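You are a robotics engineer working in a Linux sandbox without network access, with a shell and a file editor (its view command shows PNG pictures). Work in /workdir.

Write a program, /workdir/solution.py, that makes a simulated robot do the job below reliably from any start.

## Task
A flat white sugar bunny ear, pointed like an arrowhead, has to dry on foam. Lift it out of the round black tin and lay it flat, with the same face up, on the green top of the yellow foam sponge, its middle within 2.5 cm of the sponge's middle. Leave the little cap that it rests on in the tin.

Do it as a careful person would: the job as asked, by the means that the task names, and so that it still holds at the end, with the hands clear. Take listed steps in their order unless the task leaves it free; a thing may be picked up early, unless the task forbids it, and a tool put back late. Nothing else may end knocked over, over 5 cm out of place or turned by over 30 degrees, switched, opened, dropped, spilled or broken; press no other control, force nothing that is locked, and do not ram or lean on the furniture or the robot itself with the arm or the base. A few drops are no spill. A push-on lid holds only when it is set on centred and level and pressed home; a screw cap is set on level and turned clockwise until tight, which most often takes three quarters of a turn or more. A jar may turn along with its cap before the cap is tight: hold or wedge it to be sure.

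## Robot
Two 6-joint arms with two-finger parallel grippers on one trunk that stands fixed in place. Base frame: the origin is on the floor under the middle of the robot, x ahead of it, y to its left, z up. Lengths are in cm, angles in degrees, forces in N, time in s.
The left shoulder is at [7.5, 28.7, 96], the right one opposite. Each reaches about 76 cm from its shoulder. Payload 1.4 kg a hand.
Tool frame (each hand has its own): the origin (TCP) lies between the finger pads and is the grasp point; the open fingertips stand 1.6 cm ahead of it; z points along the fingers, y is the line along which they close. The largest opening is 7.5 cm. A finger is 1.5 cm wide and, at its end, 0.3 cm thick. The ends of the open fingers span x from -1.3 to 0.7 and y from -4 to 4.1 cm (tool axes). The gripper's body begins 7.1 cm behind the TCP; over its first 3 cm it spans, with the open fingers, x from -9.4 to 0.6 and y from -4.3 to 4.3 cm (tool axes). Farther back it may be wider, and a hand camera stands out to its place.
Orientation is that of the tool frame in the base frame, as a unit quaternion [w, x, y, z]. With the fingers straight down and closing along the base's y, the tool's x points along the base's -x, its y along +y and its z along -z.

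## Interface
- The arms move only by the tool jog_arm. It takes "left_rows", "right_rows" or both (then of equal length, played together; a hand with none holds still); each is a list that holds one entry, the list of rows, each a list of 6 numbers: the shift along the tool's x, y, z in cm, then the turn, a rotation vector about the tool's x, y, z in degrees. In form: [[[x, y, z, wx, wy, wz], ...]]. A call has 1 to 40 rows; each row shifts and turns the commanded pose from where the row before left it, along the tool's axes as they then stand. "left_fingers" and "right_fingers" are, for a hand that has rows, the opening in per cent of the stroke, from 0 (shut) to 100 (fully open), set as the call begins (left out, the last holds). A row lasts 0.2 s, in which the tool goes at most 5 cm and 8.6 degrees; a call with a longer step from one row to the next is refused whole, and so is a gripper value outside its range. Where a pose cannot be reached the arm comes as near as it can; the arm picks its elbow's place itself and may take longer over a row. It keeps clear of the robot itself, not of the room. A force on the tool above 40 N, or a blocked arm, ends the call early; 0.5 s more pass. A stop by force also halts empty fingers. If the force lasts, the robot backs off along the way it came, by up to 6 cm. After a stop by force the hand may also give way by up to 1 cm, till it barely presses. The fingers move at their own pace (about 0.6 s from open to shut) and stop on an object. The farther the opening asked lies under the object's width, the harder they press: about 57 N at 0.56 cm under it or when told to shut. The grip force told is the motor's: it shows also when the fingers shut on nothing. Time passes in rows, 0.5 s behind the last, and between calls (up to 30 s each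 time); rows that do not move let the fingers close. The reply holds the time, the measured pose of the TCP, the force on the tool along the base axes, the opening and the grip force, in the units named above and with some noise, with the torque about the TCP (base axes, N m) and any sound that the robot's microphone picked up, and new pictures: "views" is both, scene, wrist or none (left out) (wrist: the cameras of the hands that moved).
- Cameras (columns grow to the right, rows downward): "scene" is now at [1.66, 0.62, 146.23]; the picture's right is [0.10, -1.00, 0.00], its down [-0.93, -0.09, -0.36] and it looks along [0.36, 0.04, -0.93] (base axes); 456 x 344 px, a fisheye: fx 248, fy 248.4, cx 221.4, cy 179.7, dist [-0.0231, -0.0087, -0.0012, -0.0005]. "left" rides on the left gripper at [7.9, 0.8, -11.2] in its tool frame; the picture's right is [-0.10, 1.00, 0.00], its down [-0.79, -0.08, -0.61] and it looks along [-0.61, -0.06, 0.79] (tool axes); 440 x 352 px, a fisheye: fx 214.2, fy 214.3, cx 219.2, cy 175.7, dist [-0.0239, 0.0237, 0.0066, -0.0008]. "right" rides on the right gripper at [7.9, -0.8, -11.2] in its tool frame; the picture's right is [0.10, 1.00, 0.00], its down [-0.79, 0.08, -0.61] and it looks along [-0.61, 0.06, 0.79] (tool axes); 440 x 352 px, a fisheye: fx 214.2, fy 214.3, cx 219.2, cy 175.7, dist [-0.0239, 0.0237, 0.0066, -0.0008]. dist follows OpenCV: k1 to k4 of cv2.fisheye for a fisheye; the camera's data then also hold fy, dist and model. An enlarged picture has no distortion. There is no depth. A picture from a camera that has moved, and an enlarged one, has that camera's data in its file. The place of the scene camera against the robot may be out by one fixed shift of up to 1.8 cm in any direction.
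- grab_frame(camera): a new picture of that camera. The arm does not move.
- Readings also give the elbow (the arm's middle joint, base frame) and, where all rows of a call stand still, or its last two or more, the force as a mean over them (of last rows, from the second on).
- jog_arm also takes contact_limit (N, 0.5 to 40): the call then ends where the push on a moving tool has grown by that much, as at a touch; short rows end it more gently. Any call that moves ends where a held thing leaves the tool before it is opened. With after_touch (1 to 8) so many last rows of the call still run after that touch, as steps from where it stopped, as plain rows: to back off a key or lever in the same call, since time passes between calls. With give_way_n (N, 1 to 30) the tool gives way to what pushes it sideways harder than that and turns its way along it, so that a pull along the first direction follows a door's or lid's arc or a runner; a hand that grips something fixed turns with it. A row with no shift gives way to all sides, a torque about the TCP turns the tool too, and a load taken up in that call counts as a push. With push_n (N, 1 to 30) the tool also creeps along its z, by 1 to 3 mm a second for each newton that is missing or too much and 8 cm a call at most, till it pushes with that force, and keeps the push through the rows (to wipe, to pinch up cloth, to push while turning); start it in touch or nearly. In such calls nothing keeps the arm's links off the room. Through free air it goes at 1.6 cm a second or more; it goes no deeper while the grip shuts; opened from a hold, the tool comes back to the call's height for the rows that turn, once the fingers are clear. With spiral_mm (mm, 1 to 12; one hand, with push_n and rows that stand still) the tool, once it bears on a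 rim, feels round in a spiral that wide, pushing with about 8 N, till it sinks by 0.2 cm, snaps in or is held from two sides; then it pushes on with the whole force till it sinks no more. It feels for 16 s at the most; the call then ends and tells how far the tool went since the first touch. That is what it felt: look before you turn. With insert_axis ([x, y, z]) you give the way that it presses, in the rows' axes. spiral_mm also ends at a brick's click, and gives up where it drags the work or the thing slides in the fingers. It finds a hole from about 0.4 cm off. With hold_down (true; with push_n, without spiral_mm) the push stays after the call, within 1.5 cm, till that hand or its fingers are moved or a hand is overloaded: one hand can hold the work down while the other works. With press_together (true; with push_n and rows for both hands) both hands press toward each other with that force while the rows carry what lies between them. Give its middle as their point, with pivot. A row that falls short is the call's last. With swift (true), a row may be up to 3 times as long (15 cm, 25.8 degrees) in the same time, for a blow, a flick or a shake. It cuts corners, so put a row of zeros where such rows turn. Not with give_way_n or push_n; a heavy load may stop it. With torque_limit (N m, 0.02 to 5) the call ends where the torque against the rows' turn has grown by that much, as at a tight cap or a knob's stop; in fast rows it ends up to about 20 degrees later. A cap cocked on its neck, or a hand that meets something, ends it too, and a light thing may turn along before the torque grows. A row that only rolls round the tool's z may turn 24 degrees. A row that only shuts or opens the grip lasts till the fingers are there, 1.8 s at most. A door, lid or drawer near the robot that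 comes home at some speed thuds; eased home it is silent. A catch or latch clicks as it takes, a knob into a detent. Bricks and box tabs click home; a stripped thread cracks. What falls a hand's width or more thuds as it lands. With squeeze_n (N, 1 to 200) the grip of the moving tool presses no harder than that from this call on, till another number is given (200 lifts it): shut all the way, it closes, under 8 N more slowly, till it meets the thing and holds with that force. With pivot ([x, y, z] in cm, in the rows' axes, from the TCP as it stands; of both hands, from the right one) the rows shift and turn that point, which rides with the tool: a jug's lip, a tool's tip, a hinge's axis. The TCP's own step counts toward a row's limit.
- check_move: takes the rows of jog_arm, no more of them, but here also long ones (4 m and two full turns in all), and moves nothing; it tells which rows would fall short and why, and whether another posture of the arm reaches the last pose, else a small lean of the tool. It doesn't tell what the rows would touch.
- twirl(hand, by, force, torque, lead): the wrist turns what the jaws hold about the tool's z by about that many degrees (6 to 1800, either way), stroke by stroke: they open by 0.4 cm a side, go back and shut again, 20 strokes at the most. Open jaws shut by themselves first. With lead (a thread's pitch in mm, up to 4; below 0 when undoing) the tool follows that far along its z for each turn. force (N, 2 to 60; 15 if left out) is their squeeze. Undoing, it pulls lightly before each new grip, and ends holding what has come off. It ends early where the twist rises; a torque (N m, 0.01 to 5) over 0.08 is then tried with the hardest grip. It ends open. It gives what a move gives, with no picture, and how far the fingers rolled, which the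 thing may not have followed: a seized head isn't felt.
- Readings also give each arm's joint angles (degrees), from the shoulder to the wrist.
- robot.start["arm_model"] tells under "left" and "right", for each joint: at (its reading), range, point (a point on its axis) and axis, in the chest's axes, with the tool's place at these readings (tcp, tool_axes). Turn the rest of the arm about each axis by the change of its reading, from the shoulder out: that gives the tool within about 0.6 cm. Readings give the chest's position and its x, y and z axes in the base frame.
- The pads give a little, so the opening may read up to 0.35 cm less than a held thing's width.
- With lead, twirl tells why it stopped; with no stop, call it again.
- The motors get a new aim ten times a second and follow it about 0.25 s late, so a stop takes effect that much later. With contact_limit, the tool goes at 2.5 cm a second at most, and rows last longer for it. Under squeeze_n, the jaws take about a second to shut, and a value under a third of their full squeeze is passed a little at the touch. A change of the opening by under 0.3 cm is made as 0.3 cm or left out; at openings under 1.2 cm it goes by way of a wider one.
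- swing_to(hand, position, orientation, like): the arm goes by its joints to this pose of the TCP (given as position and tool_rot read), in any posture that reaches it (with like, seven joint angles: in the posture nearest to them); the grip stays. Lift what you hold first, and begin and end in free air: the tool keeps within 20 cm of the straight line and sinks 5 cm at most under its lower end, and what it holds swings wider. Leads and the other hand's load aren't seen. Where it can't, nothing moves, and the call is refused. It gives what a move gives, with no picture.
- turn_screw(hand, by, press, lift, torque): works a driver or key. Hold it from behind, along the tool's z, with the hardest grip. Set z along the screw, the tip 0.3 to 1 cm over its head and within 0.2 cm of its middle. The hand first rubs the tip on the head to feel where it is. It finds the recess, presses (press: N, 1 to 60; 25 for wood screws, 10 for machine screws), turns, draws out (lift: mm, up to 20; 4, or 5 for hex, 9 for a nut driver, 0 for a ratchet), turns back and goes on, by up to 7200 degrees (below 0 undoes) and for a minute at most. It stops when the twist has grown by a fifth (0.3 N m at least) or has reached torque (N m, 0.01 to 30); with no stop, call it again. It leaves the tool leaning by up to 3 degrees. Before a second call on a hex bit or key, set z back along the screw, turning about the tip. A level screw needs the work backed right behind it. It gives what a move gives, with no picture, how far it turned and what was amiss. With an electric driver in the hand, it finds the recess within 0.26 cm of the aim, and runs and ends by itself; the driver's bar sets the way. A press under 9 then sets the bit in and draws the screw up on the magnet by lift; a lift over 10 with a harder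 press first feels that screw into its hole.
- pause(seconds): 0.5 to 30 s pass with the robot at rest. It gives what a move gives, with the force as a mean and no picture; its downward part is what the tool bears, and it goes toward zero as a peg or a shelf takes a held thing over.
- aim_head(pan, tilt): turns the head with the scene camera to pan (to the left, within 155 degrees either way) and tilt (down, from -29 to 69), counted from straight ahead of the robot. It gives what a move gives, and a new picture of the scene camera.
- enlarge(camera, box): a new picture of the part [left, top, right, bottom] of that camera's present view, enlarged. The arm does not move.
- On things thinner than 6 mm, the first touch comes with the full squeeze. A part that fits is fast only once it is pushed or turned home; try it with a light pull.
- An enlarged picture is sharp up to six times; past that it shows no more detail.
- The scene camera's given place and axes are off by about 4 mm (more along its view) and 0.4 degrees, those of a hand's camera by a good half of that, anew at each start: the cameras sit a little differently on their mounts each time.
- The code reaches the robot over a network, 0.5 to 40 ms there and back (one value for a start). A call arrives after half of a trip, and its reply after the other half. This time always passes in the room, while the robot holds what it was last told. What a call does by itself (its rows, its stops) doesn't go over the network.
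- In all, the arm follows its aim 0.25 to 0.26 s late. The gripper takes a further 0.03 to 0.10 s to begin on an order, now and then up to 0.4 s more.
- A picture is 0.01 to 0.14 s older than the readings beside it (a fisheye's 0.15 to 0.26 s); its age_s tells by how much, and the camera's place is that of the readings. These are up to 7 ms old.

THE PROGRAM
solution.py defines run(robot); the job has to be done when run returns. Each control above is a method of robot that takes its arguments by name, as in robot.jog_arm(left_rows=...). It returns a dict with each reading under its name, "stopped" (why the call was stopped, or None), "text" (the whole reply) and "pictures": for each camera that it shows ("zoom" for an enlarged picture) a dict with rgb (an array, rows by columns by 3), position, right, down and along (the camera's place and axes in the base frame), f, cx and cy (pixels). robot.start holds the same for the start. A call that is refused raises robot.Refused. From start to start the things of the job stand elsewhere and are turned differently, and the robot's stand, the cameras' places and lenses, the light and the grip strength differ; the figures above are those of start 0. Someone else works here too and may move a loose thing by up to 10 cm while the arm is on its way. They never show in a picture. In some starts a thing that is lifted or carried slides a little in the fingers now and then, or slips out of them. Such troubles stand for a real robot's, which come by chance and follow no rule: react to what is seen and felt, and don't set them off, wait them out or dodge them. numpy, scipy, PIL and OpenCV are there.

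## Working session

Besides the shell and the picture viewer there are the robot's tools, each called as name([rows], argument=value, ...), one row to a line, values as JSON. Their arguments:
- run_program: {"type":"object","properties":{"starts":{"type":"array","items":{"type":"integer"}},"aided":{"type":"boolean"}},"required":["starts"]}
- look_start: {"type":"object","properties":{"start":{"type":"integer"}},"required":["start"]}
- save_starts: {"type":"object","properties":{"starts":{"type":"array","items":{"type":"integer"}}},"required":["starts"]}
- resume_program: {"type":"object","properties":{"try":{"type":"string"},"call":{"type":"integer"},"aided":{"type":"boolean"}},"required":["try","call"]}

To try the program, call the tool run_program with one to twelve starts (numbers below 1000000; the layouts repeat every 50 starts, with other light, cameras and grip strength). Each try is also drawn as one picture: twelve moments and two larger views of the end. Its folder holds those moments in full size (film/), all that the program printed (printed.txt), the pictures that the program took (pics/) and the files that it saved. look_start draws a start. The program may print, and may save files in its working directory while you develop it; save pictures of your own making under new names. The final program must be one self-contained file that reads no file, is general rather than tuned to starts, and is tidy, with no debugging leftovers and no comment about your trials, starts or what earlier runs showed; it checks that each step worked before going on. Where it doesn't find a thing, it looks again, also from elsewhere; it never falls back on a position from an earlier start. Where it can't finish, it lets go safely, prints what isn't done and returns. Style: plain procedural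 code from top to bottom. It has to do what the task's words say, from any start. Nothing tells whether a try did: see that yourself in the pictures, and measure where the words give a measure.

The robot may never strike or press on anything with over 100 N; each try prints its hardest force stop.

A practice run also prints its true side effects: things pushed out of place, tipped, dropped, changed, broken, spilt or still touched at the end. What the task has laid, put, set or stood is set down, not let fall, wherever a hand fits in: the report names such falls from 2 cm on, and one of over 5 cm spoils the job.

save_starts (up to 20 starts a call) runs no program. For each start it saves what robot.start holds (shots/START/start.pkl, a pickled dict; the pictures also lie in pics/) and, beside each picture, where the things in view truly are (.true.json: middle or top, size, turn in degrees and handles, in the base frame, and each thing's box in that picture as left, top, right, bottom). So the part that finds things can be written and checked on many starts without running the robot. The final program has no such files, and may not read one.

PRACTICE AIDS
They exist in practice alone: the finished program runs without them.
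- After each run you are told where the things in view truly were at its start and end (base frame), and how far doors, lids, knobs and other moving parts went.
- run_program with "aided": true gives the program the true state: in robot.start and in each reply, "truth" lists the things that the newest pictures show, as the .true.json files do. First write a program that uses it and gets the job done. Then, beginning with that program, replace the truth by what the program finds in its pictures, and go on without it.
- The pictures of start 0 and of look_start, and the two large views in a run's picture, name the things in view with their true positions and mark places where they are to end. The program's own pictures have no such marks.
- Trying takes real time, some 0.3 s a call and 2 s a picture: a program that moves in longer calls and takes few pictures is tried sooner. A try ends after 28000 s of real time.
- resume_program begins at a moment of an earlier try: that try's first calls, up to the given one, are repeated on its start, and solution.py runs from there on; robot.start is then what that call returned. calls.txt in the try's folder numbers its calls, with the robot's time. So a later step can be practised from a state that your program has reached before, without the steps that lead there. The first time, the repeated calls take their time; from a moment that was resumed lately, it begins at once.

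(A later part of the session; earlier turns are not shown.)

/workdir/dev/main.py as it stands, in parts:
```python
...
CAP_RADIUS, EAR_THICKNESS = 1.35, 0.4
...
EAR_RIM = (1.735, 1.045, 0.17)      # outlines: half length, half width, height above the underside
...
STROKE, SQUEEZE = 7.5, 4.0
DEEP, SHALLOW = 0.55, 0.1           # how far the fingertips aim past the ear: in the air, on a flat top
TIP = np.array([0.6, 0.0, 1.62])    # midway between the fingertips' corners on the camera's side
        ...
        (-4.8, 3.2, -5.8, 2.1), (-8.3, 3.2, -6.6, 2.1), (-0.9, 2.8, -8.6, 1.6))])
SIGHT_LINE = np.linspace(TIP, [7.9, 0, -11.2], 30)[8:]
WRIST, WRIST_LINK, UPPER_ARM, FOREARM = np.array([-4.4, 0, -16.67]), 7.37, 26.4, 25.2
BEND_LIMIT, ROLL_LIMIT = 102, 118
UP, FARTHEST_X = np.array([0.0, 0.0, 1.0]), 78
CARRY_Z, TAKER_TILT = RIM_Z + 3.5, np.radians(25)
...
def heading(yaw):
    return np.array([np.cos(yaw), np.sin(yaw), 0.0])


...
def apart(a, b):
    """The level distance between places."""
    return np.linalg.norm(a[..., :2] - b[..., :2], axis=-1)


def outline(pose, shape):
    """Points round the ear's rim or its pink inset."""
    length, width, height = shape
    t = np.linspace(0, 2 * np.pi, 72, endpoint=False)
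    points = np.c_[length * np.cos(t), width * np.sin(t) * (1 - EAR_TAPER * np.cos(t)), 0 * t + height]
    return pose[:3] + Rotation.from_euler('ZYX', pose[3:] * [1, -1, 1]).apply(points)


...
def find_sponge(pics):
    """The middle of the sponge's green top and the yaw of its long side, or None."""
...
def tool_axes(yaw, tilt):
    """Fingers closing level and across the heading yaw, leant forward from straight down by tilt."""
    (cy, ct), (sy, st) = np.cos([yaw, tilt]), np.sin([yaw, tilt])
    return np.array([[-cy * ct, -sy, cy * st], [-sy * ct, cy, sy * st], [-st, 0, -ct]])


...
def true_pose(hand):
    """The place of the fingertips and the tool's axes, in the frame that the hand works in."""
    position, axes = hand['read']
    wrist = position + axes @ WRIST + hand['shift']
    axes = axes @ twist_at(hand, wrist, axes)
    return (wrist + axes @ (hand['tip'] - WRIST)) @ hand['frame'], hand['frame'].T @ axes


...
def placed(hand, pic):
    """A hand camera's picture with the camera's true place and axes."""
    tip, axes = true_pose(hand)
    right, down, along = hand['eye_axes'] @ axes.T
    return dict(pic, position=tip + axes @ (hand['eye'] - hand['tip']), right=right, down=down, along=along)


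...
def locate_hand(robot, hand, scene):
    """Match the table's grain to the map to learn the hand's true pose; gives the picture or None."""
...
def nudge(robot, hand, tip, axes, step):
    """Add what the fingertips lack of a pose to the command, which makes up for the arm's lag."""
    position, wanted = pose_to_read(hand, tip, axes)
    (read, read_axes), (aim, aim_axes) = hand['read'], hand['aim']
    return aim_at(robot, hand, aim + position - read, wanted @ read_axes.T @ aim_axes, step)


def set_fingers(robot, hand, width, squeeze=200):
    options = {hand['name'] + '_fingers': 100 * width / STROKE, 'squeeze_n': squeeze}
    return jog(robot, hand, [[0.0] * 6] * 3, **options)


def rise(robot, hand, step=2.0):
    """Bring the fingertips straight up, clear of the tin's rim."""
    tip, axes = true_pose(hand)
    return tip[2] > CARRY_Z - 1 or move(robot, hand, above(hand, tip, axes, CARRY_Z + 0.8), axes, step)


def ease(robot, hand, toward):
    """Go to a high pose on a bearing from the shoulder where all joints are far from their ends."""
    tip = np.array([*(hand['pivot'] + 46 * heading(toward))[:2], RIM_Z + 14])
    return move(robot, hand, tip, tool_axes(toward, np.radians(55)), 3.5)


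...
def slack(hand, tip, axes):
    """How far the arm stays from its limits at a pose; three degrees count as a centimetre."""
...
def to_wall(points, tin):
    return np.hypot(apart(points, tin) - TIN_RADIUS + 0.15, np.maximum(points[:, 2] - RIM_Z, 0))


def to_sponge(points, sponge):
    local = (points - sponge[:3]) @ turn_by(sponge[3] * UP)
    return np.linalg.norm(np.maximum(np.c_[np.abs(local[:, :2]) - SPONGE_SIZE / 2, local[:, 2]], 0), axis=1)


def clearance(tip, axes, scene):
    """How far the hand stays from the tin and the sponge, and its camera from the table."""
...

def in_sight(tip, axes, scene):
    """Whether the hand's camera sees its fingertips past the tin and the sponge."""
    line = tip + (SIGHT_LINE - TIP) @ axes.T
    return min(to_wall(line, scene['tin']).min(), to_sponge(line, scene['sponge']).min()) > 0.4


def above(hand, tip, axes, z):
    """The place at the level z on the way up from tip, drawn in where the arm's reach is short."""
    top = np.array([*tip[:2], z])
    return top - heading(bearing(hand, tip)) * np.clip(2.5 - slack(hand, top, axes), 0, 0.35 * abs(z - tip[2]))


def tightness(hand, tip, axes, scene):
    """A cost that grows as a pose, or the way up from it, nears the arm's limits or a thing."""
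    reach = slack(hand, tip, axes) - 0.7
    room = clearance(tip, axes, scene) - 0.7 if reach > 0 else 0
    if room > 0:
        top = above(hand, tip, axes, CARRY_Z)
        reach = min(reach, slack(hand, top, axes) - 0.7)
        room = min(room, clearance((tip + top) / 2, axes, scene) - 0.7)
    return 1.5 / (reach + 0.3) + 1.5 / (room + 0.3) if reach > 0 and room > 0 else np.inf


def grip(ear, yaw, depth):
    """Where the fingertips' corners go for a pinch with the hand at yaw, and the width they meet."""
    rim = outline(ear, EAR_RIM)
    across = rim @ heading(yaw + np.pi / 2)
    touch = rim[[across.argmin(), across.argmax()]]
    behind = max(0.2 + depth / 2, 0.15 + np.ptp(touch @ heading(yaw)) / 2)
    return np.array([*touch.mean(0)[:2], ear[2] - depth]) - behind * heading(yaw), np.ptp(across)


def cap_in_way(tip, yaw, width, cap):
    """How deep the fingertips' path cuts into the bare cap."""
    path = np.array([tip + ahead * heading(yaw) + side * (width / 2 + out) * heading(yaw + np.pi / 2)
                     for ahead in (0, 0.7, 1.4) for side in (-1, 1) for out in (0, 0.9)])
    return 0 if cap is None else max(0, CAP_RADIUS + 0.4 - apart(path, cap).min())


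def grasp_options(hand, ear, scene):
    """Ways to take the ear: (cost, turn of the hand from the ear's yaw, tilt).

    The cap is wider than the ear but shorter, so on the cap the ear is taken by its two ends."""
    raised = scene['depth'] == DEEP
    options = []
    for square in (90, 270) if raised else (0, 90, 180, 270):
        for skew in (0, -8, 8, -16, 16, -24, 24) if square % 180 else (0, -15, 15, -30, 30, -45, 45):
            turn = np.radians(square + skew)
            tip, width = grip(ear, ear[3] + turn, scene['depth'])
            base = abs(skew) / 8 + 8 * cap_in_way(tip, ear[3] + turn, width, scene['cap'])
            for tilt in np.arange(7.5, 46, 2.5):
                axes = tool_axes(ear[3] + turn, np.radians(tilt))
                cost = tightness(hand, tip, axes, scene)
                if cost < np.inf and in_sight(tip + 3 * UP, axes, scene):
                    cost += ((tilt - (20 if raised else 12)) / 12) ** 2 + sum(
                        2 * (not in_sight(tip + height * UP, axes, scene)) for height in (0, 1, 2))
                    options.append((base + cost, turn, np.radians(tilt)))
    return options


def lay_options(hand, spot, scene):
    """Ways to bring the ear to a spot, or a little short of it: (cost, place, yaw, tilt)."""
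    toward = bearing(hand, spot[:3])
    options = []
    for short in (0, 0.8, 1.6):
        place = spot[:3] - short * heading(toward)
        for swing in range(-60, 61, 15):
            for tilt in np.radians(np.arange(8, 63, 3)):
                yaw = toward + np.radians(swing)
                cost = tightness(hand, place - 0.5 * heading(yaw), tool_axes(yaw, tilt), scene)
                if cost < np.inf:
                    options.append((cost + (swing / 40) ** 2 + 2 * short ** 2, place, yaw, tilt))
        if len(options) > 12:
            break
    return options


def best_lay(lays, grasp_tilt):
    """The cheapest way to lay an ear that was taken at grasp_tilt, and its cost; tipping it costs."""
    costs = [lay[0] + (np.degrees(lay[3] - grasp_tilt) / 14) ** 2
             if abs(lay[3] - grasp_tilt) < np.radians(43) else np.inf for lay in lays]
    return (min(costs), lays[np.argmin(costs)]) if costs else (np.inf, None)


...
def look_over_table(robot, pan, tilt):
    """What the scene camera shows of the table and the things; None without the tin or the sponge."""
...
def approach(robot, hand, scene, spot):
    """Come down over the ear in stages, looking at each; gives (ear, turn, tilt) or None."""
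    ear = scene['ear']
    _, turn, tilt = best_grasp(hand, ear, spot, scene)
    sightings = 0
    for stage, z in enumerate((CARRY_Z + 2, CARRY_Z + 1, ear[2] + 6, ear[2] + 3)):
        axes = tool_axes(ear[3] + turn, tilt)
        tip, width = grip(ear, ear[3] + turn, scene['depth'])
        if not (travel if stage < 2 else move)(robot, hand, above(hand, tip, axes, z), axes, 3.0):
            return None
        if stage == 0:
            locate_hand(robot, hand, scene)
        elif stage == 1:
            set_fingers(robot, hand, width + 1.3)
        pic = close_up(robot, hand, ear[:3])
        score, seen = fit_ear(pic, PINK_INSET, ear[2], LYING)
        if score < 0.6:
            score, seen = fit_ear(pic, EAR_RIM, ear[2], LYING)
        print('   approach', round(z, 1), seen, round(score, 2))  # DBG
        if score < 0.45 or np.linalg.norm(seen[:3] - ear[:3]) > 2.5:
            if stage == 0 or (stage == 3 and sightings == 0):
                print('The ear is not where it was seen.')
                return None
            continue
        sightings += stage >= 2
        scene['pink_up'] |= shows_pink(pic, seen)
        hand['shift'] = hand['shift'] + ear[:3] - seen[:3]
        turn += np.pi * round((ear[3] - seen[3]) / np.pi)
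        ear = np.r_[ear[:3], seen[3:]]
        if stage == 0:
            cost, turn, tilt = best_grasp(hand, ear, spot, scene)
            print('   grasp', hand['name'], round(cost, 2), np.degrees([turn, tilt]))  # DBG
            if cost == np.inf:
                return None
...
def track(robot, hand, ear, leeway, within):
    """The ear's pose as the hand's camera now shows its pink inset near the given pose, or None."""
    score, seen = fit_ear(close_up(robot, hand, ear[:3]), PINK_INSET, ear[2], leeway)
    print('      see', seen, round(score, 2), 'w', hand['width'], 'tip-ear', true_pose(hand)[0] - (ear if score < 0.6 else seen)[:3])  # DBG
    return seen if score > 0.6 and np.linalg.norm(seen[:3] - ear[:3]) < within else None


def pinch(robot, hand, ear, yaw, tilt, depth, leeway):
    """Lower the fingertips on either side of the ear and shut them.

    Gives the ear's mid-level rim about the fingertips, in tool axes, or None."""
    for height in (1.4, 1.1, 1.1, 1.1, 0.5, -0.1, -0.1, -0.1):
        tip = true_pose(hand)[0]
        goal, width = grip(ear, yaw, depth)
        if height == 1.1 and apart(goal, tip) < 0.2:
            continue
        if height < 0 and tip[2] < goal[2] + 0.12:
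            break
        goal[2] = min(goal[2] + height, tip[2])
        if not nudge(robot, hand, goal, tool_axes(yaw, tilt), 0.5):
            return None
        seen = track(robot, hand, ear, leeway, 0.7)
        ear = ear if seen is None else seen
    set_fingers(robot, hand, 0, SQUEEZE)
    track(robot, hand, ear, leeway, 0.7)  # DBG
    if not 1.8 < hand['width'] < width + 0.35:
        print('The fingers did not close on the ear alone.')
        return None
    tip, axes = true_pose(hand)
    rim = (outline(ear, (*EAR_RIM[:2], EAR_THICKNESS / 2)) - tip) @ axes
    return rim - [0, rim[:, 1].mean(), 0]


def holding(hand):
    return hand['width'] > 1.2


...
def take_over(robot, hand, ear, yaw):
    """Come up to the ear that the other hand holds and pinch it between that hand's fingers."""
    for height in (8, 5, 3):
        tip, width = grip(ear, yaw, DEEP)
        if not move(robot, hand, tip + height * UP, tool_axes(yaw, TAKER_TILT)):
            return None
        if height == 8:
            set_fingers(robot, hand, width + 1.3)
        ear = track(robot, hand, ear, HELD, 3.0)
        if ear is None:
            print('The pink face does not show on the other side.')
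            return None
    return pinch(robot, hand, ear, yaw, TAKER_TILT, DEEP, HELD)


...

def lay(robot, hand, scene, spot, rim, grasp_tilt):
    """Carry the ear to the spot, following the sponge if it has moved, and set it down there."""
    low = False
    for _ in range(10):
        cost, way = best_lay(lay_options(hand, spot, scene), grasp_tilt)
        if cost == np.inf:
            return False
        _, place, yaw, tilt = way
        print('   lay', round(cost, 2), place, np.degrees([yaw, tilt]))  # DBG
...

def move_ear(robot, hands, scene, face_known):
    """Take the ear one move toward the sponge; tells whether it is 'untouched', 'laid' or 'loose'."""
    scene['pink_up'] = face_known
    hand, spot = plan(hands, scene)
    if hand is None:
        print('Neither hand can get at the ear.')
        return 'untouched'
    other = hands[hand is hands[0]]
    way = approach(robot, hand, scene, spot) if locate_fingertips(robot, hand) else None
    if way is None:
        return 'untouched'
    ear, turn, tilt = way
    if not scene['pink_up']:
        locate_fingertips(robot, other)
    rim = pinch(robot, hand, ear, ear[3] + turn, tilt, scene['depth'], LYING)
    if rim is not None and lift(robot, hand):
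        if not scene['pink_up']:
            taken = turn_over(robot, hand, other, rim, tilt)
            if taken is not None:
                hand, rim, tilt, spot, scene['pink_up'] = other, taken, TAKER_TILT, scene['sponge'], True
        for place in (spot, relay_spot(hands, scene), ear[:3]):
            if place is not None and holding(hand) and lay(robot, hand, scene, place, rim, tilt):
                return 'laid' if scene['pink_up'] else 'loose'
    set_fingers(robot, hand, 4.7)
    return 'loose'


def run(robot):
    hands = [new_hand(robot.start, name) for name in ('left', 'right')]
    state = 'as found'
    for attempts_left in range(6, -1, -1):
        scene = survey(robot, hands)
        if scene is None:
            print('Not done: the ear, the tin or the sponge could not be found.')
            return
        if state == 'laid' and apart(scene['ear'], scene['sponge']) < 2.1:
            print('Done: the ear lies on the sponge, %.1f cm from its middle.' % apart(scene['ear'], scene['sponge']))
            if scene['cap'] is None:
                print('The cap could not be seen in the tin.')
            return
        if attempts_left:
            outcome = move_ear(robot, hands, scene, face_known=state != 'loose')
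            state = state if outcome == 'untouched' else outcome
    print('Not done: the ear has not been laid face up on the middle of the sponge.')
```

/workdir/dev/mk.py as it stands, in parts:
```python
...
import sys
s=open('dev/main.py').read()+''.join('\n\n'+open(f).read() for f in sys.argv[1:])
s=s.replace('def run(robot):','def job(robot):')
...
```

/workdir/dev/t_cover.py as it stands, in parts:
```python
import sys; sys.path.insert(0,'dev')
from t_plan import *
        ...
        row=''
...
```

View /workdir/dev/a.png

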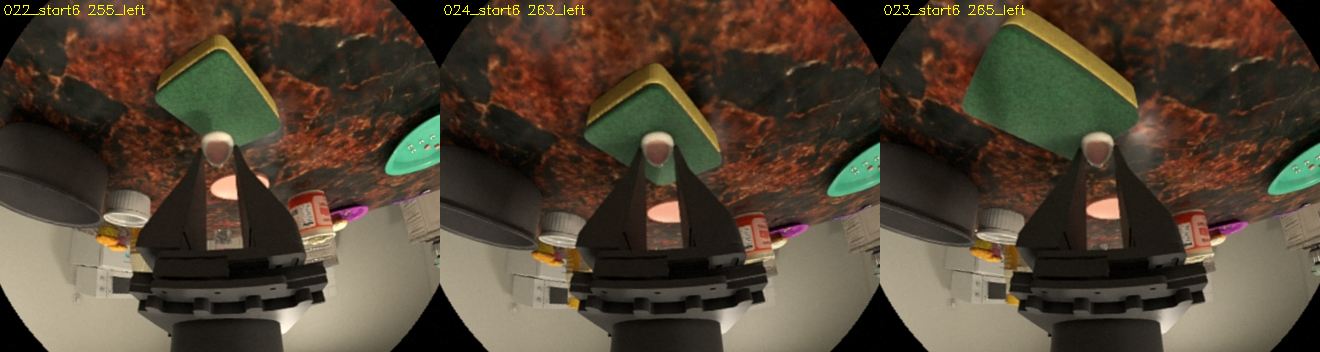

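```bash
cd /workdir && python - <<'E'
s=open('dev/main.py').read()
def between(a,b): return s[s.index(a):s.index(b)]
def rep(a,b):
    global s
    assert a in s, a
    s=s.replace(a,b)
rep("DEEP, SHALLOW = 0.55, 0.1 ","DEEP, SHALLOW = 0.55, 0.0 ")
rep("SIGHT_LINE = np.linspace(TIP, [7.9, 0, -11.2], 30)[8:]\n","")
rep(between('def in_sight','def above'),'''def in_sight(ear, eye, scene):
    """Whether a camera at eye sees the ear past the tin and the sponge."""
    line = np.linspace(ear[:3] + EAR_THICKNESS * UP, eye, 50)[3:]
    return to_wall(line, scene['tin']).min() > 0.4 and to_sponge(line, scene['sponge']).min() > 0.2


''')
rep(between('def tightness','def cap_in_way'),'''def tightness(hand, tip, axes, scene):
    """A cost that grows as a pose, or the way up from it, nears the arm's limits or a thing."""
    reach = slack(hand, tip, axes)
    room = clearance(tip, axes, scene) if reach > 0.7 else 0
    if room > 0.25:
        top = above(hand, tip, axes, CARRY_Z)
        reach = min(reach, slack(hand, top, axes))
        room = min(room, *(clearance(tip + (top - tip) * part, axes, scene) for part in (0.3, 0.6)))
    return 1.5 / (reach - 0.4) + 2.6 / room ** 2 if reach > 0.7 and room > 0.25 else np.inf


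def grip(ear, yaw, tilt, depth):
    """Where the fingertips' corners go to have the ear in the middle of the pads, and the width they meet."""
    rim = outline(ear, EAR_RIM)
    across = rim @ heading(yaw + np.pi / 2)
    touch = rim[[across.argmin(), across.argmax()]].mean(0)
    sunk, slope = depth + 0.2, max(np.tan(tilt), 0.01)
    behind = (min(sunk / slope, 1.3) - sunk * slope) / 2
    return np.array([*touch[:2], ear[2] - depth]) - behind * heading(yaw), np.ptp(across)


''')
rep(between('def grasp_options','def lay_options'),'''def grasp_options(hand, ear, scene):
    """Ways to take the ear: (cost, turn of the hand from the ear's yaw, tilt).

    The cap is wider than the ear but shorter, so on the cap the ear is taken by its two ends;
    off a flat top it is best taken by its long sides."""
    raised = scene['depth'] == DEEP
    options = []
    for square in (90, 270) if raised else (0, 90, 180, 270):
        for skew in (0, -8, 8, -16, 16, -24, 24) if square % 180 else (0, -15, 15, -30, 30, -45, 45):
            for lean in np.arange(0, 46, 2.5):
                turn, tilt = np.radians([square + skew, lean])
                tip, width = grip(ear, ear[3] + turn, tilt, scene['depth'])
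                axes = tool_axes(ear[3] + turn, tilt)
                cost = tightness(hand, tip, axes, scene)
                if cost < np.inf:
                    eye = tip + axes @ (hand['eye'] - TIP)
                    cost += sum(2 * (not in_sight(ear, eye + height * UP, scene)) for height in (0, 1, 2, 4, 7, 12))
                    cost += abs(skew) / 8 + 8 * cap_in_way(tip, ear[3] + turn, width, scene['cap'])
                    cost += ((lean - 20) / 12) ** 2 if raised else ((lean - 10) / 12) ** 2 + lean * (square % 180) / 700
                    options.append((cost, turn, tilt))
    return options


''')
rep("tip, width = grip(ear, ear[3] + turn, scene['depth'])\n        if not (travel","tip, width = grip(ear, ear[3] + turn, tilt, scene['depth'])\n        if not (travel")
rep("            if stage == 0 or (stage == 3 and sightings == 0):","            if stage in (0, 3) and not seen_close and in_sight(ear, pic['position'], scene):")
rep("    sightings = 0\n","    seen_close = False\n")
rep("        sightings += stage >= 2\n","        seen_close = stage >= 2\n")
rep("goal, width = grip(ear, yaw, depth)","goal, width = grip(ear, yaw, tilt, depth)")
rep("tip, width = grip(ear, yaw, DEEP)","tip, width = grip(ear, yaw, TAKER_TILT, DEEP)")
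rep(between("    set_fingers(robot, hand, 0, SQUEEZE)","    tip, axes = true_pose(hand)\n    rim = (outline"),'''    set_fingers(robot, hand, 0, SQUEEZE)
    for _ in range(5):
        if hand['width'] > width + 0.05:    # the fingertips bear too hard on the top to slide over it
            tip, axes = true_pose(hand)
            print('      stalled', hand['width'], width, tip - ear[:3])  # DBG
            nudge(robot, hand, tip + 0.2 * UP, axes, 0.5)
    track(robot, hand, ear, leeway, 0.7)  # DBG
    if not (1.8 < hand['width'] < 2.4 or -0.55 < hand['width'] - width < 0.35):
        print('The fingers did not close on the ear alone.')
        return None
''')
rep(between('def lay(robot','def move_ear'),'''def follow_sponge(robot, hand, scene, low):
    """Check the sponge's place from above it, or else with the head; True if the hand has to come again."""
    pic = locate_hand(robot, hand, scene)
    sponge = None if pic is None else find_sponge([pic])
    print('      sponge', sponge, 'w', hand['width'])  # DBG
    if sponge is not None and apart(sponge, scene['sponge']) > (2.5 if low else 1.2):
        scene['sponge'][:] = sponge
        return True
    if sponge is None and not low and not scene.get('looked again'):
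        scene['looked again'] = True
        ease(robot, hand, np.radians(20) * hand['side'])
        seen = look_over_table(robot, 0, 55)
        if seen is not None:
            scene['sponge'][:] = seen['sponge']
        return True
    return False


def lay(robot, hand, scene, spot, rim, grasp_tilt):
    """Carry the ear to the spot and let it go just above it; pressing would shove the light sponge."""
    low = False
    for _ in range(10):
        cost, way = best_lay(lay_options(hand, spot, scene), grasp_tilt)
        if cost == np.inf:
            return False
        _, place, yaw, tilt = way
        print('   lay', round(cost, 2), place, np.degrees([yaw, tilt]))  # DBG
        axes = tool_axes(yaw, tilt)
        about = rim @ axes.T
        goal = place - [*about.mean(0)[:2], min(about[:, 2].min() - EAR_THICKNESS / 2, 0)]
        there = (move if low else travel)(
            robot, hand, above(hand, goal, axes, goal[2] + 2.5 if low else CARRY_Z), axes, 2.5)
        if not holding(hand):
            return False
        if spot is not scene['sponge']:
            locate_hand(robot, hand, scene)
        elif follow_sponge(robot, hand, scene, low):
            there = False
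        if there and low:
            break
        low = there
        if not there:
            rise(robot, hand)
    for height in (1.0, 0.3, 0.3, 0.3, 0.3):
        nudge(robot, hand, goal + height * UP, axes, 0.5)
        print('      down', true_pose(hand)[0] - goal, hand['width'])  # DBG
        if not holding(hand):
            return False
        if true_pose(hand)[0][2] < goal[2] + 0.5:
            set_fingers(robot, hand, hand['width'] + 1.6)
            return True
    return False


''')
rep("for attempts_left in range(6, -1, -1):","for attempts_left in range(8, -1, -1):")
open('dev/main.py','w').write(s)
E
python dev/t_plan.py | cut -d']' -f3 | cut -c1-140 | awk '{printf "%d %s\n", NR-1, $0}' | sed 's/cost //g; s/short //g'; time python dev/t_cover.py 0
```

```text
0  left 16.0 turn 286 tilt 42->41 yaw -16 0.0 | right 3.2 turn 90 tilt 25->41 yaw 48 0.0 0.3
1  left 8.7 turn 286 tilt 30->29 yaw -14 0.0 | right 3.1 turn 90 tilt 25->41 yaw 50 0.0 0.3
2  left 0.9 turn 270 tilt 20->20 yaw -17 0.0 | right 2.0 turn 90 tilt 25->32 yaw 55 0.0 0.4
3  left 17.8 turn 294 tilt 42->41 yaw -31 0.0 | right 1.7 turn 90 tilt 20->23 yaw 36 0.0 0.4
4  - | right 3.3 turn 90 tilt 25->32 yaw 30 0.0 0.2
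5  left 18.3 turn 294 tilt 45->44 yaw -9 0.0 | right 6.4 turn 90 tilt 25->50 yaw 50 0.0 0.3
6  - | right 5.3 turn 90 tilt 25->47 yaw 41 0.0 0.2
7  left 13.0 turn 286 tilt 38->38 yaw -10 0.0 | right 13.4 turn 90 tilt 25->59 yaw 43 0.8 0.4
8  left 2.3 turn 270 tilt 25->26 yaw -8 0.0 | right 8.5 turn 90 tilt 25->56 yaw 48 0.0 0.3
9  left 1.6 turn 270 tilt 22->23 yaw -4 0.0 | right 6.3 turn 90 tilt 25->53 yaw 55 0.0 0.4
10  left 12.4 turn 286 tilt 38->38 yaw -25 0.0 | right 2.0 turn 90 tilt 22->29 yaw 44 0.0 0.4
11  left 1.3 turn 270 tilt 22->23 yaw -7 0.0 | right 7.5 turn 90 tilt 25->56 yaw 51 0.0 0.4
12  left 10.7 turn 294 tilt 32->32 yaw -10 0.0 | right 6.3 turn 90 tilt 25->53 yaw 49 0.0 0.3
13  left 12.9 turn 286 tilt 38->38 yaw -29 0.0 | right 2.8 turn 90 tilt 22->29 yaw 50 0.0 0.4
14  left 7.6 turn 294 tilt 28->29 yaw -12 0.0 | right 5.5 turn 90 tilt 25->50 yaw 47 0.0 0.3
15  - | right 1.9 turn 90 tilt 22->29 yaw 34 0.0 0.3
16  left 9.9 turn 294 tilt 32->32 yaw -41 0.0 | right 0.9 turn 90 tilt 18->17 yaw 45 0.0 0.4
17  left 1.4 turn 270 tilt 20->20 yaw -3 0.0 | right 11.1 turn 90 tilt 25->59 yaw 53 0.8 0.5
18  left 9.7 turn 294 tilt 32->32 yaw -17 0.0 | right 2.3 turn 90 tilt 25->35 yaw 53 0.0 0.4
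19  left 15.2 turn 294 tilt 38->38 yaw -11 0.0 | right 4.4 turn 90 tilt 25->44 yaw 51 0.0 0.4
20  - | right 4.4 turn 90 tilt 25->44 yaw 43 0.0 0.3
21  left 13.9 turn 294 tilt 38->38 yaw -26 0.0 | right 1.8 turn 90 tilt 22->29 yaw 43 0.0 0.4
22  left 14.1 turn 294 tilt 38->38 yaw -19 0.0 | right 2.5 turn 90 tilt 25->35 yaw 46 0.0 0.4
23  left 3.9 turn 278 tilt 25->29 yaw -19 0.0 | right 7.0 turn 90 tilt 25->47 yaw 54 0.0 0.3
24  left 7.0 turn 286 tilt 28->29 yaw -20 0.0 | right 3.7 turn 90 tilt 25->38 yaw 28 0.0 0.3
25  left 1.4 turn 270 tilt 20->20 yaw -35 0.0 | right 0.9 turn 90 tilt 20->20 yaw 53 0.0 0.4
26  left 17.0 turn 294 tilt 42->44 yaw -20 0.0 | right 7.3 turn 90 tilt 25->50 yaw 21 0.0 0.2
27  left 4.1 turn 278 tilt 25->26 yaw -24 0.0 | right 2.7 turn 90 tilt 25->29 yaw 43 0.0 0.4
28  - | right 2.5 turn 90 tilt 25->35 yaw 35 0.0 0.3
29  left 1.7 turn 270 tilt 25->26 yaw -29 0.0 | right 1.3 turn 90 tilt 22->26 yaw 50 0.0 0.4
layout 0 [ 51.  -15.   83.5] [48.7  18.1  79.2   1.57]
 71.0 LLLLLLLLLLLLLL................RRRRRRRRRRR
 69.0 LLLLLLLLLLLLLLLLLL........RRRRRRRRRRRRRRR
 67.0 LLLLLLLLLLLLLLLLLLLLLL.RRRRRRRRRRRRRRRRRR
 65.0 LLLLLLLLLLLLLLLLLLLLLBBRRRR........RRRRRR
 63.0 LLLLLLLLLLLLLLLLLLBBBBBBBR...........RRRR
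 61.0 LLLLLLLLLLLLLLLLBBBBBBBBR...########..RRR
 59.0 LLLLLLLLLLLLLLBBBBBBBBBBL.###RRRRRR###RRR
 57.0 LLLLLLLLLLLLBBBBBBBBBBBL.##.RRRRRRRRR##RR
 55.0 LLLLLLLLLLLLLLBBBBBBBBBLL#RRRRBBRRRRR##RR
 53.0 LLLLLLLLLL.LLBBBBBBBBBBL##RRRBBccRRRRR##R
 51.0 LLLLLLsLBBBBBsBBBBBBBBBB##RRRBccccRRRR##R
 49.0 LLLLLLsBBBBBBsBBBBBBBBBB##RRRBBccBRRR.##R
 47.0 LLLLLLsBBBBBBsBBBBBBBBBBB#.RRBBBBBRRR##RR
 45.0 LLLLLLsssssssBBBBBBBBBBBB##.RRRRRRR..##RR
 43.0 LLLLBBBBBBBBBBBBBBBBBBBBBB###.RRRR.###RRR
 41.0 LLLBBBBBBBBBBBBBBBBBBBBBBBBB########RRRRR
 39.0 LLLBBBBBBBBBBBBBBBBBBBBBBBBBBBBBBBBBBBBBB
real	2m46.099s
user	2m45.126s
sys	0m0.057s
```

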